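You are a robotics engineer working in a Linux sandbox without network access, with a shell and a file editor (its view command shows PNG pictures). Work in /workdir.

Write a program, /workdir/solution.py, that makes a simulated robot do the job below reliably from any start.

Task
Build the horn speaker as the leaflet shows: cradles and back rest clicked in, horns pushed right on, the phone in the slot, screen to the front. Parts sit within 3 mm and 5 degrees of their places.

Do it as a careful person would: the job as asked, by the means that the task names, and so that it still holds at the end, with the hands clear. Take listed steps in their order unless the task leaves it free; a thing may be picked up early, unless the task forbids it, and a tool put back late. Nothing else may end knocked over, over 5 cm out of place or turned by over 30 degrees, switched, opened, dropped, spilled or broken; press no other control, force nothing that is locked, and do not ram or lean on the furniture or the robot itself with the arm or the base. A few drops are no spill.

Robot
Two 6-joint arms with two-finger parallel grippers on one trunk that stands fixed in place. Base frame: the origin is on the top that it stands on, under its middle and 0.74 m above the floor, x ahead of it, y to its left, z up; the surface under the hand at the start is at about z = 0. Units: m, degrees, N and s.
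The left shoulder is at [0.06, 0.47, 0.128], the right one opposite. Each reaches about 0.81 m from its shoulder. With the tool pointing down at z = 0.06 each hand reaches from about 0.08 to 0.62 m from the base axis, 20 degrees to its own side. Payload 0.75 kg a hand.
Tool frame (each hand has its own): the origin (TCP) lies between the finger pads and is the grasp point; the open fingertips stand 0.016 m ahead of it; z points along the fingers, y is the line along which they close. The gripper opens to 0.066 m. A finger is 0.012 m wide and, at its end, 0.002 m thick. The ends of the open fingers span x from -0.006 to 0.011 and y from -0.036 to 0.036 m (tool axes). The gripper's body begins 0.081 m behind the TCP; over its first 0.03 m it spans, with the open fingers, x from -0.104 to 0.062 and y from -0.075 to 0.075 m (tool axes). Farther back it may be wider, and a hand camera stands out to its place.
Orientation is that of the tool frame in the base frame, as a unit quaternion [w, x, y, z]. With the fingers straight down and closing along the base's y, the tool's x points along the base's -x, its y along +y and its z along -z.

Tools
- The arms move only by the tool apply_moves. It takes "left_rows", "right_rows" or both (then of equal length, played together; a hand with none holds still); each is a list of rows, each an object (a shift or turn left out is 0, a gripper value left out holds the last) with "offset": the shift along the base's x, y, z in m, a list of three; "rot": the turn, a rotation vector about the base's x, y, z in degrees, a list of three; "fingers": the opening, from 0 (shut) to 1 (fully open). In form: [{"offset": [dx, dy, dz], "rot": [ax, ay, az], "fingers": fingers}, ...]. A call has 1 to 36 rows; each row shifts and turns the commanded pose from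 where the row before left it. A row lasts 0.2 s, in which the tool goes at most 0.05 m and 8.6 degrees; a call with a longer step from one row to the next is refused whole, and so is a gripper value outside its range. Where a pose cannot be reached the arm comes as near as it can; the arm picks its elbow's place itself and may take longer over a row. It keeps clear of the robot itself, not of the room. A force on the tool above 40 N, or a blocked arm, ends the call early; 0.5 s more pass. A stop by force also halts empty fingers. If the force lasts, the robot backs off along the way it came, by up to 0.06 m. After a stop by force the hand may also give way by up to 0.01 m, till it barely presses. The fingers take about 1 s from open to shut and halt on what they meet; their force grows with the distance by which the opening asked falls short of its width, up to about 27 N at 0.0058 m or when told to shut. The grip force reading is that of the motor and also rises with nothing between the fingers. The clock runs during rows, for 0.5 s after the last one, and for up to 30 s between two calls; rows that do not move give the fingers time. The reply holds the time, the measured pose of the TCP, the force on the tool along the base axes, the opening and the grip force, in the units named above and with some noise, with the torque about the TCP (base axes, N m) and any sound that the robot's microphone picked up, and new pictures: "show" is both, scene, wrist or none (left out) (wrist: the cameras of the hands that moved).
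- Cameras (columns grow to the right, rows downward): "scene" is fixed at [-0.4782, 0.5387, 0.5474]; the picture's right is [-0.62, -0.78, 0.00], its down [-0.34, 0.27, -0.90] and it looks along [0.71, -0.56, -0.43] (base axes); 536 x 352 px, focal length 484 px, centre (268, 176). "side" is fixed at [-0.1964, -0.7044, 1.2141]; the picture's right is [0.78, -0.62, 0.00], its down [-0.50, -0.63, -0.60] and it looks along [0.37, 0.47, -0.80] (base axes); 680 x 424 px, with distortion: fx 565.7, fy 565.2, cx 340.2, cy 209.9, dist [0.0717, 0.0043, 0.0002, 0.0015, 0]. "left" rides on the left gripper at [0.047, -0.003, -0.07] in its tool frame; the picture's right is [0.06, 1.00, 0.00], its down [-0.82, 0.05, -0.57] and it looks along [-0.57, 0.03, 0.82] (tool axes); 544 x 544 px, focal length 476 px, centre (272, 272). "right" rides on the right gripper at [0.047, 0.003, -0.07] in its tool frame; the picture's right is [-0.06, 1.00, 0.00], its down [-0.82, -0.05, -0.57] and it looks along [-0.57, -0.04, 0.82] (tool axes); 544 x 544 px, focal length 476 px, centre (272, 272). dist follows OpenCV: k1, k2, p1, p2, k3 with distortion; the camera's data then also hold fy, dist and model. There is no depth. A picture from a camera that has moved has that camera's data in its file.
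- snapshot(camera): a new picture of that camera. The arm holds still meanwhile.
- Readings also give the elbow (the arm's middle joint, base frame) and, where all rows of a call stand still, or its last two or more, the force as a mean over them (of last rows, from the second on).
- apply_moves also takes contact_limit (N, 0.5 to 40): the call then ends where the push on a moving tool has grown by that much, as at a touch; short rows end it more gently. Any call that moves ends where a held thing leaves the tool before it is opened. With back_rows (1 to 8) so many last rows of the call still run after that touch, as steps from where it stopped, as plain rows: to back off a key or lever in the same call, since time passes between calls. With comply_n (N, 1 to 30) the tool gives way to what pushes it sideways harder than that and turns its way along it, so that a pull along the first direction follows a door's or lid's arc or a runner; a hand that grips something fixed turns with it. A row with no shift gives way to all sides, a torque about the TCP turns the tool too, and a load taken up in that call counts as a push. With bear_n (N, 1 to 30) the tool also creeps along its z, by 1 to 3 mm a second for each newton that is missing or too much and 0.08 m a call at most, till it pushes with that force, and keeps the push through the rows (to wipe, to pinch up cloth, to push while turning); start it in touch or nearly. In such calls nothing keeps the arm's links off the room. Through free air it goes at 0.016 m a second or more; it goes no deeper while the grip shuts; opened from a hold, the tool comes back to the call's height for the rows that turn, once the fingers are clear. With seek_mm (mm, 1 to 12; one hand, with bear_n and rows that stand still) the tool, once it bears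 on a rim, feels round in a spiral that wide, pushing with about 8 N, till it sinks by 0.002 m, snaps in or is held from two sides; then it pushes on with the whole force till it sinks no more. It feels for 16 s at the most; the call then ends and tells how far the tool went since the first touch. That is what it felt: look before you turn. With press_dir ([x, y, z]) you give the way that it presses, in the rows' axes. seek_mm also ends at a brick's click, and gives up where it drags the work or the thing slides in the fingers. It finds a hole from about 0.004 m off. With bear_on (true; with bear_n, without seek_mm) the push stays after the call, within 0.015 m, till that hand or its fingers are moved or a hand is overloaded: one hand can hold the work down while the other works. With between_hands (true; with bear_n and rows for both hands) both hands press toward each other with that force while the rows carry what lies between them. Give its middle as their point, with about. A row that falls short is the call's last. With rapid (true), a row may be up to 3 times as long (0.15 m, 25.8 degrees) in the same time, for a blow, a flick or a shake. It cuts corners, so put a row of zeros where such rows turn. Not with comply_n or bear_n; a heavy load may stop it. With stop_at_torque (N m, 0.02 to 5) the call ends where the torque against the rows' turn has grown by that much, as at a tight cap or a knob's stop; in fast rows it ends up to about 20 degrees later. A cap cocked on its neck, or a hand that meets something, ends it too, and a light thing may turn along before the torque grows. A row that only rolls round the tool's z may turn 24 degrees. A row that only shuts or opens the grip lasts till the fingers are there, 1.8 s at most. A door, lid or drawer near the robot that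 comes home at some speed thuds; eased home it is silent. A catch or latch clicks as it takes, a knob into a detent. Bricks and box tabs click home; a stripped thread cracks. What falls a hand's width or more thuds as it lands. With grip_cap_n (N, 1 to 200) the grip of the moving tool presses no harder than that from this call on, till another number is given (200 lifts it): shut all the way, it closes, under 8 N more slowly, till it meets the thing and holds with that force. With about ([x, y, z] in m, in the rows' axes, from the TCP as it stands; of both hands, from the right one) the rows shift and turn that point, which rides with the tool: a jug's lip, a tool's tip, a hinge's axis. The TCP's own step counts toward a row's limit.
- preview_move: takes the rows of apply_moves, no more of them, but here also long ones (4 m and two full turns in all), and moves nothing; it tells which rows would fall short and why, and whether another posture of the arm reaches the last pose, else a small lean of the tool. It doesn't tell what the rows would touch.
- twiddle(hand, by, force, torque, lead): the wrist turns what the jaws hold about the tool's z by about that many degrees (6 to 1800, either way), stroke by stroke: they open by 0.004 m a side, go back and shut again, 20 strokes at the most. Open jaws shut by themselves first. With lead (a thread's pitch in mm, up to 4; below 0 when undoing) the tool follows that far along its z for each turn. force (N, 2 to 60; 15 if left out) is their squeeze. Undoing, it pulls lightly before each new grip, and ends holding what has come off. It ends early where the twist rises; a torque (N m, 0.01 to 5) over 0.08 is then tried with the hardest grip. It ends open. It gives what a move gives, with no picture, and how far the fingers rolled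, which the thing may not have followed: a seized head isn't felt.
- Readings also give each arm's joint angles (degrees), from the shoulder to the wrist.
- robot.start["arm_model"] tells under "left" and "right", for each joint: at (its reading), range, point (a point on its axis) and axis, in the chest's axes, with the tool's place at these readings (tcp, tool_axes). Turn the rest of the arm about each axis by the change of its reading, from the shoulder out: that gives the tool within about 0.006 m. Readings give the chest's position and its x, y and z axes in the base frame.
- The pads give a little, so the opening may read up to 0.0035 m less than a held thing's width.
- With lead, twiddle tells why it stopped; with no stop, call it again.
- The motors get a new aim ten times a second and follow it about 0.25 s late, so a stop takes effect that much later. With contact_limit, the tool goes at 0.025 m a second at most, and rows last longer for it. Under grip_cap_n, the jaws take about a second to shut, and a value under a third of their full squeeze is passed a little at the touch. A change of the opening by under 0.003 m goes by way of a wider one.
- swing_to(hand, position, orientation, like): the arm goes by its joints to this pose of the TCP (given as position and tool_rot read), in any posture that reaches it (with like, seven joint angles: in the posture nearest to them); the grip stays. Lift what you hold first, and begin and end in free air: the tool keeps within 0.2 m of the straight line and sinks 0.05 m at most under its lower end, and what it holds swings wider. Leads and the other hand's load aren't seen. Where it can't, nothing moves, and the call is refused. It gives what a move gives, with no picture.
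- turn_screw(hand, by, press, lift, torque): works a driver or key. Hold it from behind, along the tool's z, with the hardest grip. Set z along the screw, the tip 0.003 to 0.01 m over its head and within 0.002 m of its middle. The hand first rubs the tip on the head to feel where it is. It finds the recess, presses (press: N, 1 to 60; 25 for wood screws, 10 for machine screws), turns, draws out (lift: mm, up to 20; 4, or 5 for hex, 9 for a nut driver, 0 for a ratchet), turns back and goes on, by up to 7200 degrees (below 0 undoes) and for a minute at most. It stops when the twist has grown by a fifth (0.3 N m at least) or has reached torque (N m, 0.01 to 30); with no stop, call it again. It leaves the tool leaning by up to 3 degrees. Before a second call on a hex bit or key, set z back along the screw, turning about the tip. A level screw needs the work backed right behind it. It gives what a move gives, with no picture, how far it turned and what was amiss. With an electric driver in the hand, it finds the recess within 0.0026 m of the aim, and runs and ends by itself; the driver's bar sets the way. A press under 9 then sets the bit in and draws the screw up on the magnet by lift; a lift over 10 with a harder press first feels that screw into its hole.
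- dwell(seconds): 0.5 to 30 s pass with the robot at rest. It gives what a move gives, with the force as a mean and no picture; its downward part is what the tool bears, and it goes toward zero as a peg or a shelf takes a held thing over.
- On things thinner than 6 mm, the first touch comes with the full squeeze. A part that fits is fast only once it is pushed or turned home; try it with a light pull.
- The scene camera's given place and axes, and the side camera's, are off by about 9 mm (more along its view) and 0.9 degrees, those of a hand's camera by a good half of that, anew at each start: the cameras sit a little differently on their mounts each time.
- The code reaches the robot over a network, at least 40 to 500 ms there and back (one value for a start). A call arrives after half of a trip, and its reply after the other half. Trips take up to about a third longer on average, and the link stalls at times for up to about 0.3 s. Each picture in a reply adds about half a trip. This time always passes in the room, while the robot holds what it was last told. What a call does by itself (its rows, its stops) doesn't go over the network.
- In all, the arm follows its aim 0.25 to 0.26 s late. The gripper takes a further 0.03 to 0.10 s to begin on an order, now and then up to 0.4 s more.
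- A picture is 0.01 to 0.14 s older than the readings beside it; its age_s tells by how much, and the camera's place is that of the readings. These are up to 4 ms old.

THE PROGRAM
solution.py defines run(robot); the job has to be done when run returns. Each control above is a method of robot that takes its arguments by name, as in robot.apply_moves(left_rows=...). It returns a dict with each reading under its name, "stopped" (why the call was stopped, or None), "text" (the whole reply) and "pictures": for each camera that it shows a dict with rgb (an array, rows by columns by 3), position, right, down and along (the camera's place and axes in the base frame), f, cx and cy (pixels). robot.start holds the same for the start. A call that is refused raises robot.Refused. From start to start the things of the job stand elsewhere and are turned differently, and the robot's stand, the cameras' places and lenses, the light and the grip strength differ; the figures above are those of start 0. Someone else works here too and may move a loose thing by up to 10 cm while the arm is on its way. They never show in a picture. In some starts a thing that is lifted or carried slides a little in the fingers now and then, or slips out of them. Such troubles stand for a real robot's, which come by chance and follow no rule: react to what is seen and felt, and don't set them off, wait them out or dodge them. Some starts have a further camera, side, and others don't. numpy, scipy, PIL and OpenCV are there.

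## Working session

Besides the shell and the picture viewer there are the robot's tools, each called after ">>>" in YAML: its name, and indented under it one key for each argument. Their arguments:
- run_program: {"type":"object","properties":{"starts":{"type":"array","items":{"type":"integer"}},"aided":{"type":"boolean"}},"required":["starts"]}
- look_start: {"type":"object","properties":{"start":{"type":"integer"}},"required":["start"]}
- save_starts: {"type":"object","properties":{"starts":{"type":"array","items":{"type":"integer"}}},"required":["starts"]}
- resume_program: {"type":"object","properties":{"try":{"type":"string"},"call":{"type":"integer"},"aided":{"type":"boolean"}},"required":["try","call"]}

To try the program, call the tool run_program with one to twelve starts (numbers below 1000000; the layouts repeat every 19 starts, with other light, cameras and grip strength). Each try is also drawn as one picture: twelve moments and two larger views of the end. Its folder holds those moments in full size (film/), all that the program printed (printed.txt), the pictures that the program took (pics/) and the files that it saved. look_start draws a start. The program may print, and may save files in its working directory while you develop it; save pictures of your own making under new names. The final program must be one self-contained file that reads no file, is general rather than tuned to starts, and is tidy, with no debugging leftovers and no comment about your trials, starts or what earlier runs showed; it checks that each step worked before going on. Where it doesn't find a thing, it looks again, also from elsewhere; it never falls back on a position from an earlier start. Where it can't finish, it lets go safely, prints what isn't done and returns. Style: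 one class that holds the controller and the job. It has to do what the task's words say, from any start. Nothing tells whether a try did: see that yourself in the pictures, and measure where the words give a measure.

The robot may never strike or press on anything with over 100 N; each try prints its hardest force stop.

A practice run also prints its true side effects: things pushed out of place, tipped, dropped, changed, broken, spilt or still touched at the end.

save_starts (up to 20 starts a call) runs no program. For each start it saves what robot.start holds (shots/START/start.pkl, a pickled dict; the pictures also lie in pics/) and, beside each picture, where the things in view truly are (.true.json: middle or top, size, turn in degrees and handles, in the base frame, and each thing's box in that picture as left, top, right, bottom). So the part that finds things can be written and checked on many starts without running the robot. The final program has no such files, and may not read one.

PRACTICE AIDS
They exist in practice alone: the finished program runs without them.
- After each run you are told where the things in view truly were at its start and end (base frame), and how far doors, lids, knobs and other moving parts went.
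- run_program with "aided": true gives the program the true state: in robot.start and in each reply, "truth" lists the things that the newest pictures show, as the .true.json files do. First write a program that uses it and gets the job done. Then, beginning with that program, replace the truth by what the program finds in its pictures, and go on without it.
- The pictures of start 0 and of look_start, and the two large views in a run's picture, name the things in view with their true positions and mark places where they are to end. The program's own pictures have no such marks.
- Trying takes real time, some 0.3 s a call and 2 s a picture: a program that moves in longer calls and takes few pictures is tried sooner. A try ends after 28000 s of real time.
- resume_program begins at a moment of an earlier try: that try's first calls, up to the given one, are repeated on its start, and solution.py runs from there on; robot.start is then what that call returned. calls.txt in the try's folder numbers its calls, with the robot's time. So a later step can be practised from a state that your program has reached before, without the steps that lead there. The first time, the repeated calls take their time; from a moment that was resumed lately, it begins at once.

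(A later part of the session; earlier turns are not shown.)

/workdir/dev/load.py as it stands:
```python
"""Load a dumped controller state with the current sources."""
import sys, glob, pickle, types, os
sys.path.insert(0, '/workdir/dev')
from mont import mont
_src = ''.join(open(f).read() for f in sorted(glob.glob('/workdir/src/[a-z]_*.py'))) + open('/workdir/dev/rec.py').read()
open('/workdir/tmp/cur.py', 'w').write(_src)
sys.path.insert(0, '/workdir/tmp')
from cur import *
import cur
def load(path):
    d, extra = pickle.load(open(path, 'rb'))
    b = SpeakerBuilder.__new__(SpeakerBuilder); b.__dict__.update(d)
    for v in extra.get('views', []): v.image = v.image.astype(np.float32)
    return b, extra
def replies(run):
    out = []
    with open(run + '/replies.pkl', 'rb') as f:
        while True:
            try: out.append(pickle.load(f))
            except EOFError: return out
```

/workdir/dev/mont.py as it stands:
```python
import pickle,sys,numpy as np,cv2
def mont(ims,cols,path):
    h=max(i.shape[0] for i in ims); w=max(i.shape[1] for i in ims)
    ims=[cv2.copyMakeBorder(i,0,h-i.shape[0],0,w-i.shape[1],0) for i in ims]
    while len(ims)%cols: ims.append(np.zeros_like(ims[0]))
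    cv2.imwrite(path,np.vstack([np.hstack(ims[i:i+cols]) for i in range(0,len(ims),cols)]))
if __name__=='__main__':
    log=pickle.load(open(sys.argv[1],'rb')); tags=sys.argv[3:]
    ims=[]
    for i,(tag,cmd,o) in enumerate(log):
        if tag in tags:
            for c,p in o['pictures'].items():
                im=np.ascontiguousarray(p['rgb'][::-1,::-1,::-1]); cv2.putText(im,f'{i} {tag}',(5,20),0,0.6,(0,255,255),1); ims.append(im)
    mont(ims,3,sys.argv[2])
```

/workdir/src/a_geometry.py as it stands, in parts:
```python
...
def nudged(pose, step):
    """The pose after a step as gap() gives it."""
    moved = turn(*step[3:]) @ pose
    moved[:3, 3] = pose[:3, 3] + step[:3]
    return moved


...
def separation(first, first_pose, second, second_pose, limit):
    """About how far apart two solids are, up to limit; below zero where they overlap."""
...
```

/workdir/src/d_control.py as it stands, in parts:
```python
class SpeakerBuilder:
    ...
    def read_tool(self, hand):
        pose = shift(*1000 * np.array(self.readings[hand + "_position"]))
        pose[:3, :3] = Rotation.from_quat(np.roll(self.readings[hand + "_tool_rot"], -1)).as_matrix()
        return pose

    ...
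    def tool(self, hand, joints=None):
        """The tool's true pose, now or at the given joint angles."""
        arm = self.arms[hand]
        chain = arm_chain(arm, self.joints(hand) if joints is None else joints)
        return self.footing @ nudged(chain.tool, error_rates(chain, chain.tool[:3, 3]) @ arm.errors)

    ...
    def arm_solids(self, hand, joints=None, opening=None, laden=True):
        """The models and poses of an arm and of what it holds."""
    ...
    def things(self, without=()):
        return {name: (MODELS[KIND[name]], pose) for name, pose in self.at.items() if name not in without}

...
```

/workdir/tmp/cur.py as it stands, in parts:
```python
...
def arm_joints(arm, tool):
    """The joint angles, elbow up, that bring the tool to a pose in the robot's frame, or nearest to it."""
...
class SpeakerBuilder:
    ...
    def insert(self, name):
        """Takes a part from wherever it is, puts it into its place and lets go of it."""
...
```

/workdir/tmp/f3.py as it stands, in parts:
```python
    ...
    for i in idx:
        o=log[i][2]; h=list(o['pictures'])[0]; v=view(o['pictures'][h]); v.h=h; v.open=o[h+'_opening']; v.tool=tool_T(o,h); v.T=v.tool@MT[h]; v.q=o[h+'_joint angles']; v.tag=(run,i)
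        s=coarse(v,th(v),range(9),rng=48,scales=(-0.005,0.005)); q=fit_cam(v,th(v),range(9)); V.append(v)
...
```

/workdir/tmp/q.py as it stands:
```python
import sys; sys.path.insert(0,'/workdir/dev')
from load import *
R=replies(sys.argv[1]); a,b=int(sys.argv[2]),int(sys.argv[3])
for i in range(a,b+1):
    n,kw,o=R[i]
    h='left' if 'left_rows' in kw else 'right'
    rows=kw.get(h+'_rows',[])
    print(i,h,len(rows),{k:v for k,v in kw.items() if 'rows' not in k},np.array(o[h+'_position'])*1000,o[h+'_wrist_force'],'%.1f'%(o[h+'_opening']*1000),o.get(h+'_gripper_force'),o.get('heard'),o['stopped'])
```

```bash
cd /workdir; awk '/checkpoint 17_phone/{p=1} p' runs/030_start7/printed.txt | cut -c1-140 | head -62; echo ======; awk '/checkpoint 11_fast/{p=1} p' runs/030_start14/printed.txt | cut -c1-140 | head -50
```

```text
checkpoint 17_phone call 423
   cpu 191 t 1163
   phone left left cost 0.1 0.1 [ 0.  0. 98.] [ 0. -0. -1.] 28.0 [ 0.  0. 98.] [ 0. -0. -1.] 28.0
   pick 0.84 54 [-0.63 -2.04 -1.07 -0.96  0.38 -0.06]
   present 0.83 552 [ 2.81  1.31 -1.24 -0.67  1.28 -0.2 ] [0.91 0.78 0.87]
   above [-0.04  1.37 43.85  0.2   0.25  0.04]
   slide [ 1.71  0.83 39.49 -0.25 -0.42  0.1 ] [ 0.38 -3.1  -0.1 ] False 3
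   slide [-0.44  1.34 30.14 -0.01 -0.34 -0.18] [ 0.7 -0.7  0.6] False 3
   slide [-0.61  0.96 15.43  0.3  -0.01 -0.29] [-0.  -0.2  0. ] False 3
   slide [-0.8   1.85  1.12  0.22  0.06  0.12] [-0.  -0.2  0.3] False 3
   slide [-0.27  1.89  0.1   0.23 -0.1   0.29] [ 0.61  1.6  -0.6 ] True 1
   glance [ 0.82  3.25  0.42  1.03 -0.63  0.06]
   result 0.74 [-0.16  0.61 -0.08  0.17 -0.19  0.02] t 1258 clicks 1
checkpoint 18_fast call 457
   cpu 205 t 1258
   inspect 1 
      left cradle [-0.06  0.1   0.2  -0.1   0.07  0.22] 
      right cradle [0.06 0.19 0.16 0.21 0.05 0.01] 
      duct [ 0.05 -0.5   0.1   0.02 -0.07  0.06] 
      left horn [-0.89  1.09 -1.18 -2.26  0.1   0.44] 
      right horn [ 0.6  -0.44 -1.02  1.8  -0.09 -0.04] 
      back rest [ 0.07  0.22 -0.55  0.11 -0.1  -0.42] 
      phone [-0.52  0.45  0.04 -0.01  0.02  0.49]
   click left duct 2 [0.58 0.36 4.78] [-0.92  1.09  3.94] 2
   click left duct 3.5 [0.78 0.36 4.68] [-0.91  1.    3.57] 2
   click left duct 5 [1.01 0.27 4.48] [-2.1   0.62  6.02] 2
   shut [1.12 0.47 3.1 ] [-0.49 -0.2   2.34] 1
   off 1
   click left back rest 2 [-0.18 -1.37  0.76] [-0.39  0.39  3.36] 1
   click left back rest 3.5 [-0.18 -1.37  0.66] [-0.53  0.28  4.15] 1
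   click left back rest 5 [ 0.03 -1.68  0.66] [-0.87  0.93  5.75] 1
   shut [-0.7  -1.28 -2.86] [-0.48  0.22  2.62] 1
   off 1
Trying again: the right arm finds no free way.
checkpoint 19_fast call 490
   cpu 211 t 1367
   inspect 1 
      left cradle [ 0.09  2.82  0.6   3.84 -0.02  1.03] 
      right cradle [ 0.04 -2.06  0.39  5.09 -0.03  0.12] 
      back rest [ 0.05  0.18 -0.58  0.04 -0.11 -0.43]
   inspect 1 
      left cradle [ 0.13  2.89  0.67  3.94 -0.01  1.02] 
      right cradle [ 0.07 -2.08  0.35  5.02 -0.04  0.1 ] 
      back rest [ 0.03  0.14 -0.54  0.02 -0.12 -0.41]
checkpoint 20_duct call 509
   cpu 238 t 1462
   duct left left cost 5.6 4.9 [  0. -57.  -0.] [ 0.    0.17 -0.98] 64.0 [  0. -57.  -0.] [ 0.    0.17 -0.98] 58.0
   pick 0.90 185 [-0.19 -0.03 -0.11  0.12  0.27 -0.08]
Trying again: the fingers missed the duct.
checkpoint 21_duct call 520
   cpu 243 t 1494
   duct left left cost 5.7 4.9 [  0. -57.  -0.] [ 0.    0.17 -0.98] 58.0 [  0. -57.  -0.] [ 0.    0.17 -0.98] 58.0
   pick 0.90 185 [-0.08 -0.08 -0.04 -0.03  0.02 -0.13]
Trying again: the fingers missed the duct.
checkpoint 22_duct call 528
   cpu 247 t 1512
   duct left left cost 5.8 4.9 [  0. -57.  -0.] [ 0.    0.17 -0.98] 58.0 [  0. -57.  -0.] [ 0.    0.17 -0.98] 58.0
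   pick 0.90 186 [ 0.02 -0.05 -0.07 -0.05  0.04  0.15]
Trying again: the fingers missed the duct.
checkpoint 23_duct call 538
   cpu 251 t 1533
   duct left left cost 5.7 4.5 [  0. -57.  -0.] [ 0.    0.17 -0.98] 58.0 [  0. -57.  -0.] [ 0.    0.17 -0.98] 64.0
======
checkpoint 11_fast call 418
   cpu 169 t 981
   inspect 3 
      left cradle [ 0.    0.03  0.21  0.07 -0.05  0.18] 
      right cradle [-0.02  0.01  0.19  0.15 -0.03 -0.04] 
      duct [ 0.27 -0.03  0.18  0.01 -0.08 -0.3 ] 
      left horn [ 1.42  7.33 -1.95 -3.4   0.04 -0.72] 
      back rest [ 0.05  0.08 -0.43  0.1  -0.23 -0.32] 
      phone [-0.05  0.04  0.15  0.03  0.01 -1.35] 
      right horn [  1.58 -11.18  -2.59   4.11  -0.15   2.76]
   press [ 7.48 12.04] [-0.18 -0.36  1.53] [ 0.2  -0.7   0.01] [ 1.26  1.82 -0.32] 2
   press [-0.6  -0.57] [0.06 0.   0.46] [-1.22  4.51  2.31] [-0.29 -3.99  1.21] 1
   inspect 1 
      left cradle [-0.   -0.22  0.23  0.24 -0.04  0.11] 
      right cradle [-0.02  0.31  0.15 -0.21 -0.02  0.04] 
      duct [ 0.16  0.02  0.19 -0.01 -0.04 -0.48] 
      left horn [ 0.91 -0.39 -0.31  0.09  0.09  0.04] 
      back rest [ 0.05  0.11 -0.6   0.08 -0.11 -0.31] 
      phone [-0.1   0.13  0.15  0.01 -0.01 -1.52] 
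      right horn [-0.44  0.46 -0.35  0.1  -0.08 -0.11]
   click left duct 2 [ 0.11 -0.58  5.24] [-0.23  0.31  3.83] 1
   click left duct 3.5 [0.21 0.12 5.24] [-0.21  0.32  4.48] 2
   click left duct 5 [0.31 0.11 5.14] [-0.52  0.19  5.93] 2
   shut [-0.52  0.27  1.44] [-0.    0.03  2.28] 1
   off 1
   click left back rest 2 [-0.41 -1.43  0.96] [0.7  0.5  3.33] 1
   click left back rest 3.5 [-0.41 -1.33  0.86] [0.73 0.83 4.84] 1
   click left back rest 5 [-0.31 -1.74  0.85] [0.28 1.15 5.2 ] 1
   shut [-0.95 -1.36 -2.71] [0.22 0.05 2.96] 1
   off 1
   click right duct 2 [-0.37 -0.82  4.82] [ 0.76 -0.81  4.3 ] 2
   click right duct 3.5 [-0.36 -0.82  4.71] [ 0.7  -1.1   3.64] 2
   click right duct 5 [-0.37 -0.42  4.6 ] [ 0.08 -0.76  5.53] 2
   shut [-1.6  -0.42  0.98] [-0.    0.08  2.59] 2
   off 1
   click right back rest 2 [-0.07  0.49  0.31] [-0.05 -0.24  4.38] 1
   click right back rest 3.5 [-0.07  0.39  0.41] [-0.72  0.87  4.13] 1
   click right back rest 5 [0.03 0.74 0.4 ] [-0.22  0.3   5.64] 1
   shut [-0.13 -0.77 -3.29] [-0.21  0.14  3.22] 1
   off 1
   click left duct 2 [-0.21  0.61  5.14] [-0.58 -0.88  3.92] 1
   click left duct 3.5 [-0.2   0.51  5.04] [-0.16 -0.48  4.2 ] 2
   click left duct 5 [-0.1   0.4   4.95] [-0.8   0.53  5.92] 2
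   shut [-0.71  0.66  1.66] [ 0.32 -0.38  1.68] 2
   off 1
   click left back rest 2 [ 0.72 -0.8   0.99] [-0.06  0.44  3.52] 1
   click left back rest 3.5 [ 0.72 -0.81  0.89] [-0.4   0.75  4.85] 1
   click left back rest 5 [ 1.06 -1.57  0.8 ] [-0.46  1.22  5.64] 1
   shut [ 0.44 -0.78 -2.68] [0.13 0.28 3.85] 1
   off 1
```

```bash
cd /workdir; python3 tmp/q.py runs/030_start7 455 478 | cut -c1-170; echo; grep -n "checkpoint" runs/030_start14/printed.txt | sed -n 10,12p; python3 tmp/q.py runs/030_start14 385 420 | cut -c1-170
```

```text
455 left 8 {} [177.4  41.  216.8] [0.1, 0.6, -1.3] 28.4 0.1 None None
456 left 1 {'show': 'wrist'} [177.5  41.  217.3] [-0.3, -0.2, -1.0] 28.4 0.0 None None
457 right 1 {'show': 'wrist'} [ 72.5 -69.5 196.2] [-0.2, 0.0, 0.6] 66.3 0.1 None None
458 right 36 {} [ 226.1 -357.9  289.3] [1.8, 1.6, 1.5] 66.3 0.1 None None
459 right 3 {} [ 226.2 -357.2  259.7] [0.3, 0.3, 2.4] 66.3 0.1 None None
460 left 14 {} [242.  137.2 155. ] [0.1, -0.2, 1.2] 65.9 0.0 None None
461 left 1 {'show': 'wrist'} [241.8 137.4 153.5] [-0.4, 0.3, 1.1] 65.9 0.0 None None
462 left 23 {} [ 98.8 120.  163. ] [-0.2, -2.0, 1.3] 65.9 0.1 None None
463 left 1 {'show': 'wrist'} [ 98.8 120.1 163. ] [0.3, -2.7, 0.8] 65.9 0.0 None None
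464 left 24 {} [227.7 357.9 253.5] [-0.2, -0.3, -1.3] 65.9 0.0 None None
465 right 20 {} [246.5 -22.9 156.4] [-1.6, -2.1, -0.5] 66.3 0.1 None None
466 right 1 {'show': 'wrist'} [246.5 -22.5 156.1] [-1.8, -2.6, -0.9] 66.3 0.1 None None
467 right 20 {} [112.7 -24.3 158.5] [0.3, 2.8, 0.8] 66.3 0.1 None None
468 right 1 {'show': 'wrist'} [112.3 -24.4 158.8] [0.3, 3.4, -0.1] 66.3 0.0 None None
469 right 22 {} [ 228.  -360.1  259.5] [0.5, 1.1, 1.2] 66.3 0.0 None None
470 left 27 {} [110.1  38.  149.9] [0.1, 2.2, 0.6] 10.1 0.1 None None
471 left 15 {} [147.3  40.2 120.9] [-1.0, 0.5, 1.9] 10.1 0.0 None None
472 left 2 {} [147.5  39.3 116.4] [-0.3, -0.4, 1.2] 10.1 0.0 None None
473 left 1 {} [147.8  39.  115.3] [-3.0, 1.0, 4.9] 10.0 0.0 snap None
474 left 8 {'bear_n': 2, 'press_dir': [np.float64(0.0), np.float64(0.0), np.float64(-1.0)]} [148.1  39.1 115.3] [-0.9, 1.1, 2.8] 9.6 0.2 None None
475 left 8 {'bear_n': 3.5, 'press_dir': [np.float64(0.0), np.float64(0.0), np.float64(-1.0)]} [148.3  39.1 115.2] [-2.2, 1.1, 4.8] 9.6 0.1 None None
476 left 8 {'bear_n': 5, 'press_dir': [np.float64(0.0), np.float64(0.0), np.float64(-1.0)]} [148.5  39.  115. ] [-2.8, 0.4, 6.1] 9.8 0.0 None None
477 left 3 {} [148.6  39.2 113.6] [0.4, -0.1, 1.2] 0.1 25.6 pop None
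478 left 4 {} [148.7  40.1 123.6] [-0.5, -0.5, -2.3] 0.1 26.1 None None

128:checkpoint 10_fast call 347
159:checkpoint 11_fast call 418
219:checkpoint 12_fast call 554
385 left 3 {} [179.1 122.6  89.3] [0.3, 0.1, 1.9] 49.6 32.8 None None
386 left 3 {} [179.4 122.1  89.5] [0.6, 0.2, -0.4] 66.2 0.1 None None
387 right 3 {} [182.9 -13.6  91.1] [-0.2, -2.4, 0.6] 49.1 32.9 None None
388 right 3 {} [183.  -13.5  90.1] [-0.5, -1.0, -0.2] 66.2 0.1 None None
389 left 7 {} [178.6 147.8 136.5] [0.6, 0.3, -2.4] 66.2 0.2 None None
390 right 7 {} [177.6 -35.4 135.5] [1.3, 1.8, -1.0] 66.2 0.1 None None
391 right 16 {} [ 230.8 -358.   257.8] [1.0, 0.3, 1.2] 66.2 0.1 None None
392 left 13 {} [225.7 118.6 162.4] [-1.5, 1.8, -0.1] 66.2 0.1 None None
393 left 1 {'show': 'wrist'} [226.  118.5 162.5] [-2.1, 1.7, -0.3] 66.2 0.0 None None
394 left 19 {} [117.9 109.2 166.1] [0.2, -3.3, 0.3] 66.2 0.0 None None
395 left 1 {'show': 'wrist'} [118.1 109.4 166.1] [0.6, -2.4, 0.9] 66.2 0.0 None None
396 left 21 {} [229.1 357.  255.8] [1.1, -1.7, 1.0] 66.2 0.1 None None
397 right 20 {} [246.8 -25.9 154.8] [-1.4, -2.3, -0.9] 66.2 0.2 None None
398 right 1 {'show': 'wrist'} [246.9 -25.5 154.7] [-1.3, -1.9, -0.9] 66.2 0.0 None None
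399 right 19 {} [117.  -13.1 170.8] [0.7, 1.9, -1.2] 66.2 0.0 None None
400 right 1 {'show': 'wrist'} [117.2 -13.2 170.9] [1.1, 2.8, 0.5] 66.2 0.0 None None
401 right 21 {} [ 229.4 -357.5  259.6] [0.6, 1.4, 1.0] 66.2 0.0 None None
402 left 27 {} [113.3  48.4 145.1] [0.3, 0.4, 0.9] 10.3 0.1 snap None
403 left 14 {} [152.6  53.9 111.9] [-0.1, -0.3, 1.5] 10.3 0.0 None None
404 left 3 {} [152.   51.  110.6] [-0.2, 1.4, -0.2] 10.3 0.2 None None
405 left 3 {} [150.4  52.3 104.8] [-0.3, 0.0, 1.4] 10.3 0.1 None None
406 left 8 {'bear_n': 2, 'press_dir': [np.float64(0.0), np.float64(0.0), np.float64(-1.0)]} [150.4  52.4 104.2] [-0.2, -0.5, 4.3] 10.2 0.0 snap None
407 left 3 {} [150.2  52.9 102.8] [0.5, 0.0, 0.7] 0.1 25.7 None None
408 left 4 {} [150.   53.1 110.9] [-0.2, -0.5, -2.6] 0.1 25.2 None None
409 left 7 {} [114.3  52.1 153.3] [0.4, 0.4, -1.6] 0.1 25.4 None None
410 left 27 {} [225.1 118.1 168. ] [-0.8, -0.4, 1.1] 66.0 0.0 None None
411 left 1 {'show': 'wrist'} [225.  118.3 167.6] [0.4, -0.6, 1.1] 66.0 0.1 None None
412 left 18 {} [117.9 109.7 167. ] [0.6, -3.1, 0.5] 66.0 0.1 None None
413 left 1 {'show': 'wrist'} [117.8 109.8 166.9] [0.8, -2.7, 0.5] 66.0 0.0 None None
414 left 21 {} [230.  356.5 253.7] [1.4, -1.0, 1.2] 66.0 0.1 None None
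415 right 20 {} [246.3 -27.1 156.9] [-1.5, -2.5, -0.2] 66.2 0.2 None None
416 right 1 {'show': 'wrist'} [246.5 -26.6 157.1] [0.1, -2.6, -0.5] 66.2 0.1 None None
417 right 19 {} [117.5 -13.2 170.4] [1.4, 1.4, -1.0] 66.2 0.0 None None
418 right 1 {'show': 'wrist'} [118.1 -13.4 171. ] [0.6, 2.2, -0.2] 66.2 0.1 None None
419 right 21 {} [ 229.4 -356.2  260.8] [1.5, 0.8, 1.6] 66.2 0.0 None None
420 left 18 {} [235.1 131.4 148.7] [-1.1, 1.9, -0.1] 66.0 0.1 None None
```

```bash
cd /workdir; cat > tmp/q2.py <<'EOF'
import sys; sys.path.insert(0,'/workdir/dev')
from load import *
run,ck,call=sys.argv[1],sys.argv[2],int(sys.argv[3])
R=replies(run); b,e=load(run+'/'+ck)
n,kw,o=R[call]; h='left' if 'left_rows' in kw else 'right'
b.readings=R[call-1][2]; T=b.read_tool(h)
for r in kw[h+'_rows']:
    T=nudged(T,np.r_[1000*np.array(r['offset']),r.get('rot',[0,0,0])]); j=arm_joints(b.arms[h],T)
    S=b.arm_solids(h,j,66)
    d=sorted((separation(s,p,o2,p2,60),a,c) for a,(s,p) in S.items() for c,(o2,p2) in b.things().items())[:2]
    print(b.tool(h,j)[:3,3].round(),j.round(),[(round(x),a,c) for x,a,c in d])
print(o[h+'_joint angles'], R[call-1][2][h+'_joint angles'], o['time_s']-R[call-1][2]['time_s'], o['text'][:300])
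EOF
python3 tmp/q2.py runs/030_start7 ck_18_fast.pkl 470;python3 tmp/q2.py runs/030_start7 ck_18_fast.pkl 469 | head -12; ls runs/030_start7/film runs/030_start14/film
```

```text
[ 55. 294. 254.] [-37. -16. 100.   1.  96.   9.] [(60, 'finger+', 'back rest'), (60, 'finger+', 'base')]
[ 59. 286. 251.] [-39. -14.  99.   3.  95.   8.] [(60, 'finger+', 'back rest'), (60, 'finger+', 'base')]
[ 63. 277. 249.] [-41. -13.  99.   4.  94.   7.] [(60, 'finger+', 'back rest'), (60, 'finger+', 'base')]
[ 67. 268. 246.] [-44. -11.  98.   6.  94.   6.] [(60, 'finger+', 'back rest'), (60, 'finger+', 'base')]
[ 70. 258. 243.] [-46.  -9.  97.   8.  93.   4.] [(60, 'finger+', 'back rest'), (60, 'finger+', 'base')]
[ 72. 248. 240.] [-49.  -8.  96.   9.  93.   3.] [(60, 'finger+', 'back rest'), (60, 'finger+', 'base')]
[ 74. 237. 237.] [-51.  -6.  95.  11.  92.   2.] [(60, 'finger+', 'back rest'), (60, 'finger+', 'base')]
[ 75. 226. 234.] [-54.  -4.  95.  12.  91.   1.] [(60, 'finger+', 'back rest'), (60, 'finger+', 'base')]
[ 76. 214. 231.] [-56.  -2.  94.  14.  91.  -1.] [(60, 'finger+', 'back rest'), (60, 'finger+', 'base')]
[ 76. 202. 227.] [-59.  -1.  93.  15.  90.  -2.] [(60, 'finger+', 'back rest'), (60, 'finger+', 'base')]
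[ 75. 190. 224.] [-61.   1.  92.  17.  90.  -3.] [(60, 'finger+', 'back rest'), (60, 'finger+', 'base')]
[ 73. 177. 220.] [-64.   3.  92.  18.  89.  -5.] [(60, 'finger+', 'back rest'), (60, 'finger+', 'base')]
[ 70. 165. 216.] [-66.   5.  91.  20.  88.  -6.] [(60, 'finger+', 'back rest'), (60, 'finger+', 'base')]
[ 67. 152. 212.] [-69.   6.  90.  21.  88.  -7.] [(60, 'finger+', 'back rest'), (60, 'finger+', 'base')]
[ 63. 138. 208.] [-71.   8.  89.  23.  87.  -8.] [(56, 'finger-', 'phone'), (60, 'finger+', 'back rest')]
[ 58. 125. 204.] [-74.  10.  88.  25.  87. -10.] [(52, 'finger-', 'phone'), (60, 'finger+', 'back rest')]
[ 52. 112. 199.] [-76.  12.  88.  26.  86. -11.] [(48, 'finger-', 'phone'), (53, 'finger-', 'left horn')]
[ 45.  98. 195.] [-79.  13.  87.  28.  85. -12.] [(40, 'finger-', 'phone'), (49, 'finger-', 'left horn')]
[ 37.  85. 190.] [-81.  15.  86.  29.  85. -13.] [(32, 'finger-', 'phone'), (49, 'hand', 'phone')]
[ 28.  72. 185.] [-83.  17.  85.  31.  84. -15.] [(19, 'finger-', 'phone'), (41, 'finger-', 'back rest')]
[ 18.  59. 180.] [-86.  18.  84.  32.  83. -16.] [(12, 'finger-', 'phone'), (33, 'finger-', 'back rest')]
[  7.  46. 175.] [-88.  20.  84.  34.  83. -17.] [(12, 'finger-', 'phone'), (25, 'finger-', 'back rest')]
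[ -5.  34. 170.] [-91.  22.  83.  35.  82. -18.] [(13, 'finger-', 'phone'), (21, 'finger+', 'phone')]
[-17.  22. 164.] [-93.  24.  82.  37.  82. -20.] [(9, 'finger+', 'phone'), (21, 'finger-', 'phone')]
[-31.  10. 158.] [-96.  25.  81.  38.  81. -21.] [(-2, 'finger+', 'phone'), (22, 'hand', 'stand')]
[-46.  -1. 153.] [-98.  27.  80.  40.  80. -22.] [(5, 'finger+', 'phone'), (6, 'hand', 'stand')]
[-61. -11. 147.] [-101.   29.   80.   42.   80.  -24.] [(-16, 'hand', 'stand'), (13, 'forearm', 'stand')]
[100.7, 17.0, 0.0, 91.8, -41.3, 79.6, 22.4] [33.3, -30.0, 0.0, 112.7, 0.4, 96.5, -11.5] 6.5 time_s: 1315.7
left_position: [0.1101, 0.038, 0.1499]
left_tool_rot: [0.268, 0.658, 0.668, 0.223]
left_wrist_force: [0.1, 2.2, 0.6]
left_wrist_torque: [0.02, -0.03, -0.02]
left_opening: 0.0101
left_gripper_force: 0.1
left_joint angles: [100.7, 17.0, 0.0, 91.8, -41.3, 79.6, 22.4]
left_elbow: [0.0317,
[-44. -88. 164.] [ 85.  18.  84. -11.  65.  42.] [(32, 'finger-', 'right horn'), (42, 'hand', 'stand')]
[ -28. -102.  170.] [ 83.  17.  85. -11.  66.  40.] [(36, 'finger-', 'right horn'), (39, 'finger+', 'right horn')]
[ -12. -116.  176.] [ 80.  15.  85. -10.  68.  37.] [(40, 'finger-', 'right horn'), (40, 'finger+', 'right horn')]
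[   2. -131.  182.] [ 78.  13.  86. -10.  69.  34.] [(44, 'finger+', 'right horn'), (47, 'finger-', 'right horn')]
[  15. -147.  188.] [75. 11. 87. -9. 71. 32.] [(46, 'finger+', 'right horn'), (60, 'finger+', 'back rest')]
[  26. -163.  193.] [73. 10. 88. -9. 72. 29.] [(60, 'finger+', 'back rest'), (60, 'finger+', 'base')]
[  37. -180.  198.] [70.  8. 89. -8. 74. 27.] [(60, 'finger+', 'back rest'), (60, 'finger+', 'base')]
[  46. -196.  203.] [68.  6. 90. -8. 75. 24.] [(60, 'finger+', 'back rest'), (60, 'finger+', 'base')]
[  54. -213.  208.] [66.  4. 91. -7. 77. 22.] [(60, 'finger+', 'back rest'), (60, 'finger+', 'base')]
[  61. -231.  212.] [63.  3. 92. -7. 78. 19.] [(60, 'finger+', 'back rest'), (60, 'finger+', 'base')]
[  66. -248.  216.] [61.  1. 93. -6. 80. 17.] [(60, 'finger+', 'back rest'), (60, 'finger+', 'base')]
[  70. -265.  220.] [58. -1. 94. -6. 81. 14.] [(60, 'finger+', 'back rest'), (60, 'finger+', 'base')]
runs/030_start14/film:
00_0s.png
01_56s.png
02_179s.png
03_285s.png
04_454s.png
05_720s.png
06_1102s.png
07_1372s.png
08_1698s.png
09_2099s.png
10_2876s.png
11_3230s.png

runs/030_start7/film:
00_0s.png
01_46s.png
02_115s.png
03_175s.png
04_250s.png
05_395s.png
06_578s.png
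07_890s.png
08_1047s.png
09_1224s.png
10_1506s.png
11_1680s.png
```

```bash
cd /workdir; for s in 13 11; do echo == $s; grep -E "found|Trying|present|meet|pick|result|STOP|HEARD|cost|hunt|board" runs/030_start$s/printed.txt | cut -c1-170 | head -44; done
```

```text
== 13
   found duct [103.33 260.29  34.96] [-0.01 -0.    1.  ] 0.83 2.45 1912
   found back rest [ 96.21 -38.24  19.33] [ 0.93 -0.28  0.24] 0.90 2.51 1607
   left cradle right right cost 1.3 1.9 [ 0.  0. 17.] [-0.17  0.   -0.98] 26.0 [ 0.  0. 17.] [-0.17  0.   -0.98] 20.0
   pick 0.82 108 [ 0.69 -0.38 -0.69 -0.66 -0.8  -0.14]
   present 0.78 482 [-0.17 -0.59 -0.53  0.03  0.82  0.23] [0.92 0.83 0.86]
   result 0.95 [ 0.07  0.12  0.06  0.16  0.08 -0.35] t 189 clicks 1
   right cradle right right cost 0.3 0.4 [ 0.  0. 17.] [ 0.  0. -1.] 20.0 [ 0.  0. 17.] [ 0.  0. -1.] 20.0
   pick 0.83 114 [ 0.54 -0.26  0.07 -0.55 -0.39  0.03]
   present 0.76 485 [ 0.22 -0.42 -0.16  0.38  0.2   0.33] [0.83 0.83 0.99]
   result 0.90 [ 0.    0.05  0.16  0.27 -0.04  0.13] t 292 clicks 2
   duct left left cost 0.2 0.1 [ 0.  0. -2.] [ 0.  0. -1.] 64.0 [ 0.  0. -2.] [ 0.  0. -1.] 64.0
   pick 0.99 247 [-0.09 -0.11  0.2  -0.54  0.22  0.04]
   present 0.84 1141 [ 0.53 -0.07 -0.29 -0.14  0.31 -0.11] [0.85 0.76 0.92]
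   result 0.83 [ 0.14  0.61  0.12  0.01 -0.2  -0.02] t 382 clicks 0
   left horn left left cost 0.2 0.1 [26.  0.  0.] [ 0.  0. -1.] 66.0 [26.  0.  0.] [ 0.  0. -1.] 66.0
   pick 1.00 71 [ 0.13 -0.02  0.29  0.12 -0.24  0.  ]
   present 0.67 182 [ 0.37 -0.04 -0.58  0.11  0.14  0.06] [0.89 0.91]
Trying again: the left horn didn't go into its place.
   left horn left left cost 0.0 2.6 [25.21  0.02 -1.18] [ 0. -0. -1.] 0 [25.21  0.02 -1.18] [ 0. -0. -1.] 66.0
   present 0.69 192 [ 0.7  -0.04 -0.15  0.29 -0.4   0.1 ] [0.86 0.87]
   result 0.94 [-1.44  1.23 -1.8  -3.1  -0.    0.16] t 500 clicks 0
   right horn right right cost 0.6 0.9 [26.  0.  0.] [ 0.17  0.   -0.98] 66.0 [26.  0.  0.] [ 0.17  0.   -0.98] 64.0
   pick 1.00 89 [-0.36  0.04  0.35  0.15 -0.23 -0.07]
   present 0.76 195 [-0.16  0.1   0.27 -0.48  0.42  0.16] [0.92 0.76]
   result 0.89 [ 1.29  0.32  1.02  0.23 -0.1   0.35] t 580 clicks 0
Trying again: the back rest can't be brought to its place as it lies.
   hunt back rest [214.63  49.6   34.  ] [0.82 0.54 0.19] 0.17 1.11 187
   hunt back rest [211.04  26.63  28.79] [ 0.93  0.36 -0.04] 0.16 2.51 310
   hunt back rest [211.29  26.68  26.74] [ 0.98  0.15 -0.14] 0.13 2.54 295
   hunt back rest [217.42  29.22  23.41] [ 0.97 -0.23  0.01] 0.11 1.80 196
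   hunt back rest [219.32   9.81  19.69] [0.94 0.31 0.12] 0.10 1.92 183
   hunt back rest [212.85  -5.56  35.64] [-0.98 -0.08  0.17] 0.13 1.80 285
   hunt back rest [217.01  12.86  29.86] [0.99 0.13 0.02] 0.13 1.93 188
Trying again: the back rest is nowhere to be seen.
   hunt back rest [216.6   11.81  21.6 ] [ 0.98 -0.18 -0.02] 0.20 0.95 194
   hunt back rest [219.1    8.06  39.65] [-1.    0.09  0.04] 0.17 1.88 474
   hunt back rest [222.73  10.49  19.7 ] [0.98 0.17 0.06] 0.17 2.56 359
   hunt back rest [223.5   16.56  28.74] [-0.94  0.3   0.15] 0.14 1.69 280
   hunt back rest [233.09  13.27  26.56] [-1.    0.01  0.09] 0.17 1.64 350
   hunt back rest [238.58   9.21  23.35] [-0.96 -0.23  0.17] 0.12 1.58 276
   hunt back rest [240.7    3.56  26.31] [-0.98 -0.13  0.17] 0.19 1.34 365
Trying again: the back rest is nowhere to be seen.
   hunt back rest [ 95.74 -37.58  19.2 ] [ 0.93 -0.28  0.24] 0.84 1.39 788
Trying again: the back rest can't be brought to its place as it lies.
== 11
   found duct [186.77 266.62  30.68] [0.01 0.12 0.99] 0.73 1.93 2093
   left cradle right right cost 0.4 0.4 [ 0.  0. 17.] [ 0.  0. -1.] 20.0 [ 0.  0. 17.] [ 0.  0. -1.] 20.0
   pick 0.81 110 [ 0.04  0.9   0.02  0.99 -0.   -0.06]
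   present 0.72 435 [ 0.02 -0.09 -0.4   0.13  0.36  0.17] [0.92 0.84 0.97]
   result 0.90 [ 0.12  0.01 -0.05  0.09 -0.17  0.16] t 175 clicks 1
   right cradle right right cost 0.3 0.4 [ 0.  0. 17.] [ 0.  0. -1.] 20.0 [ 0.  0. 17.] [ 0.  0. -1.] 20.0
   pick 0.76 97 [ 0.73  0.49  0.21 -0.11 -0.48 -0.54]
   present 0.82 482 [ 0.37 -0.04 -0.02  0.05  0.32  0.01] [0.86 0.8  0.99]
   result 0.92 [ 0.14 -0.06 -0.02  0.17 -0.1   0.25] t 264 clicks 2
   duct left left cost 0.2 0.1 [ 0. -0. -2.] [ 0. -0. -1.] 64.0 [ 0. -0. -2.] [ 0. -0. -1.] 64.0
   pick 0.93 257 [ 0.48  0.52  0.07 -0.41 -0.17  0.01]
   present 0.82 1166 [ 0.35 -0.27 -0.6   0.38  0.18 -0.52] [0.84 0.85 0.92]
   result 0.82 [-0.72  0.42  0.17  0.   -0.27  0.12] t 376 clicks 0
   left horn left left cost 0.3 0.1 [26.  0.  0.] [ 0.  0. -1.] 66.0 [26.  0.  0.] [ 0.  0. -1.] 66.0
   pick 1.00 73 [ 0.09  0.4   0.22 -0.07 -0.22  0.05]
   STOP 149 stopped in row 9 (left hand): the held thing left the tool; the commanded pose is now the measured one
Trying again: the left horn slipped out of the fingers.
   hunt left horn [ -6.54 259.48  53.25] [ 0.  1. -0.] 0.74 3.25 1055
   left horn left left cost 0.2 0.1 [26. -0.  0.] [ 0. -1.  0.] 66.0 [26. -0.  0.] [ 0. -1.  0.] 66.0
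   pick 1.00 77 [ 0.03  0.22  0.2  -0.03 -0.35 -0.07]
   STOP 167 stopped in row 12 (left hand): the held thing left the tool; the commanded pose is now the measured one
Trying again: the left horn slipped out of the fingers.
   hunt left horn [  6.1 190.   42.9] [-0.2   0.98 -0.  ] 0.50 2.64 842
   hunt left horn [  5.97 190.08  43.07] [-0.21  0.98 -0.  ] 0.65 4.70 2062
   left horn left left cost 0.1 0.3 [26. -0.  0.] [ 0.17 -0.98  0.  ] 66.0 [26. -0.  0.] [ 0.17 -0.98  0.  ] 66.0
   pick 1.00 88 [-0.03  0.11  0.26 -0.13 -0.12 -0.06]
   present 0.68 179 [0.26 0.12 0.07 0.29 0.44 0.63] [0.95 0.86]
   result 0.77 [-0.77  0.39 -1.06 -1.53 -0.18  0.06] t 589 clicks 1
   right horn right right cost 0.5 0.3 [26.  0.  0.] [ 0.17  0.   -0.98] 66.0 [26.  0.  0.] [ 0.17  0.   -0.98] 64.0
   pick 1.00 86 [-0.4  -0.22  0.3   0.13 -0.3   0.01]
   present 0.68 175 [-0.17 -0.11 -0.08 -0.03  0.57 -0.01] [0.89 0.97]
   result 0.92 [ 0.21 -0.65 -0.79  1.17 -0.16  0.2 ] t 666 clicks 1
   back rest left left cost 1.5 1.5 [ 0.  0. 95.] [ 0.17  0.   -0.98] 64.0 [ 0.  0. 95.] [ 0.17  0.   -0.98] 64.0
   pick 0.76 139 [-0.73  0.02  0.23  0.06  0.46  0.14]
   present 0.68 469 [-0.93 -3.01 -1.24  1.92 -0.72 -0.25] [0.81 0.86 0.94]
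Trying again: the back rest has slid too far in the fingers.
Trying again: the back rest can't be brought to its place as it lies.
   hunt back rest [ 41.25 288.63  15.14] [ 0.97 -0.01  0.25] 0.82 1.88 896
   back rest left right cost 0.3 1.4 [ 0.  0. 65.] [-0.98  0.   -0.17] 64.0 [ 0.  0. 95.] [ 0.  0. -1.] 64.0
   pick 0.90 133 [ 0.09 -0.   -0.05  0.41  0.31 -0.26]
   meet 0.66 196 [-1.1   3.75 -2.81  6.71  1.07  0.54]
Trying again: the right arm finds no free way.
   back rest right right cost 0.0 2.9 [ 1.45  0.   97.  ] [ 0.01  0.   -1.  ] 0 [ 1.45  0.   97.  ] [ 0.01  0.   -1.  ] 64.0
   present 0.68 426 [-0.14  0.09 -1.62  0.01 -0.37 -0.09] [0.83 0.87 0.95]
```

```bash
cd /workdir; for s in 15 8 1 10 6 0; do echo == $s; grep -E "found|Trying|meet|STOP|HEARD|hunt|board|checkpoint" runs/030_start$s/printed.txt | cut -c1-110 | sed 's/checkpoint //' | head -42 | tr '\n' ';' ; echo; done
```

```text
== 15
   found duct [ 55.06 161.13  35.03] [0. 0. 1.] 0.87 3.78 4334;   found back rest [124.36  64.07  32.9 ] [ 1.    0.01 -0.  ] 0.88 4.10 1780;01_left_cradle call 26;02_right_cradle call 57;03_duct call 91;04_left_horn call 125;Trying again: the left horn isn't where it was.;05_left_horn call 128;   hunt left horn [-31.16 191.34  42.97] [-0.2   0.98 -0.01] 0.75 2.67 1001;06_right_horn call 168;07_fast call 201;08_back_rest call 273;Trying again: the back rest isn't where it was.;09_back_rest call 275;   hunt back rest [124.18  64.28  33.28] [ 1.    0.01 -0.  ] 0.87 2.69 1006;Trying again: the left arm finds no free way.;10_back_rest call 290;Trying again: the left arm finds no free way.;11_back_rest call 290;Trying again: the left arm finds no free way.;12_back_rest call 290;Trying again: the left arm finds no free way.;13_back_rest call 290;Trying again: the left arm finds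 no free way.;14_back_rest call 290;Trying again: the left arm finds no free way.;15_back_rest call 290;Trying again: the back rest can't be brought to its place as it lies.;16_back_rest call 297;   hunt back rest [ 31.38 200.87  15.08] [ 0.97 -0.01  0.25] 0.82 1.91 878;17_phone call 335;18_fast call 369;19_fast call 441;20_fast call 491;21_end call 511;
== 8
   found duct [ 81.04 285.04  34.86] [-0.  0.  1.] 0.81 3.02 2547;01_left_cradle call 26;   STOP 36 stopped in row 11 (right hand): the held thing left the tool; the commanded pose is now the measure;   HEARD 36 thud;Trying again: the left cradle slipped out of the fingers.;02_left_cradle call 36;   hunt left cradle [ 103.55 -215.35   27.38] [0.03 0.97 0.25] 0.86 2.25 823;Trying again: the fingers missed the left cradle.;03_left_cradle call 52;Trying again: the fingers missed the left cradle.;04_left_cradle call 61;Trying again: the left cradle can't be brought to its place as it lies.;05_left_cradle call 61;   board [-0.06  8.13  0.    0.    0.    0.25] 0.714171974522293 897;   hunt left cradle [ 103.39 -215.46   27.65] [0.03 0.97 0.25] 0.84 2.10 779;   meet 0.75 215 [ 0.32  1.21  1.6   5.15 -0.72  1.5 ];06_right_cradle call 113;07_duct call 145;08_left_horn call 175;Trying again: the left horn didn't go into its place.;09_left_horn call 200;10_right_horn call 226;11_fast call 261;12_back_rest call 325;13_phone call 356;14_fast call 389;15_end call 418;
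== 1
   found duct [ -3.99 150.15  35.03] [-0. -0.  1.] 0.92 3.47 3567;   found back rest [102.3   34.47  24.78] [0.84 0.49 0.25] 0.74 2.28 1266;01_left_cradle call 26;02_right_cradle call 61;03_duct call 95;04_left_horn call 127;05_right_horn call 162;06_fast call 199;07_back_rest call 269;Trying again: the back rest can't be brought to its place as it lies.;08_back_rest call 270;   hunt back rest [103.99  31.39  22.95] [0.89 0.38 0.26] 0.74 1.32 914;Trying again: the fingers missed the back rest.;09_back_rest call 291;Trying again: the back rest isn't where it was.;10_back_rest call 294;   hunt back rest [103.96  29.03  20.35] [0.93 0.25 0.27] 0.76 1.54 823;Trying again: the left arm finds no free way.;11_back_rest call 311;Trying again: the left arm finds no free way.;12_back_rest call 311;Trying again: the left arm finds no free way.;13_back_rest call 311;Trying again: the left arm finds no free way.;14_back_rest call 311;Trying again: the left arm finds no free way.;15_back_rest call 311;Trying again: the left arm finds no free way.;16_back_rest call 311;17_end call 311;Trying again: the left arm finds no free way.;18_end call 311;Trying again: the left arm finds no free way.;19_end call 311;
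== 10
   found duct [116.99 268.08  34.94] [-0.  0.  1.] 0.85 3.87 3589;01_left_cradle call 26;02_right_cradle call 61;03_duct call 96;04_left_horn call 139;05_right_horn call 180;06_fast call 215;07_back_rest call 291;08_phone call 323;09_fast call 359;10_end call 387;
== 6
   found duct [ 69.04 167.05  34.8 ] [-0.  0.  1.] 0.93 4.47 2965;01_left_cradle call 26;02_right_cradle call 63;03_duct call 98;   STOP 110 stopped in row 1 (left hand): the held thing left the tool; the commanded pose is now the measured;Trying again: the duct slipped out of the fingers.;04_duct call 110;   hunt duct [ 71.34 165.65  35.06] [-0. -0.  1.] 0.90 2.14 2084;05_left_horn call 146;06_right_horn call 181;   STOP 191 stopped in row 13 (right hand): the held thing left the tool; the commanded pose is now the measur;Trying again: the right horn slipped out of the fingers.;07_right_horn call 191;   hunt right horn [  -5.03 -220.08   43.2 ] [-0.21  0.98  0.  ] 0.66 2.66 1171;08_fast call 234;09_back_rest call 308;10_phone call 338;11_fast call 374;12_end call 395;
== 0
   found duct [233.55 301.89  26.2 ] [0. 0. 1.] 0.86 0.79 1039;01_left_cradle call 26;02_right_cradle call 57;03_duct call 90;04_left_horn call 125;Trying again: the left horn isn't where it was.;05_left_horn call 128;   hunt left horn [ 10.7  203.29  42.91] [-0.21  0.98 -0.  ] 0.68 2.58 1141;06_right_horn call 172;07_fast call 207;08_back_rest call 263;09_phone call 294;10_fast call 330;11_end call 359;
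```

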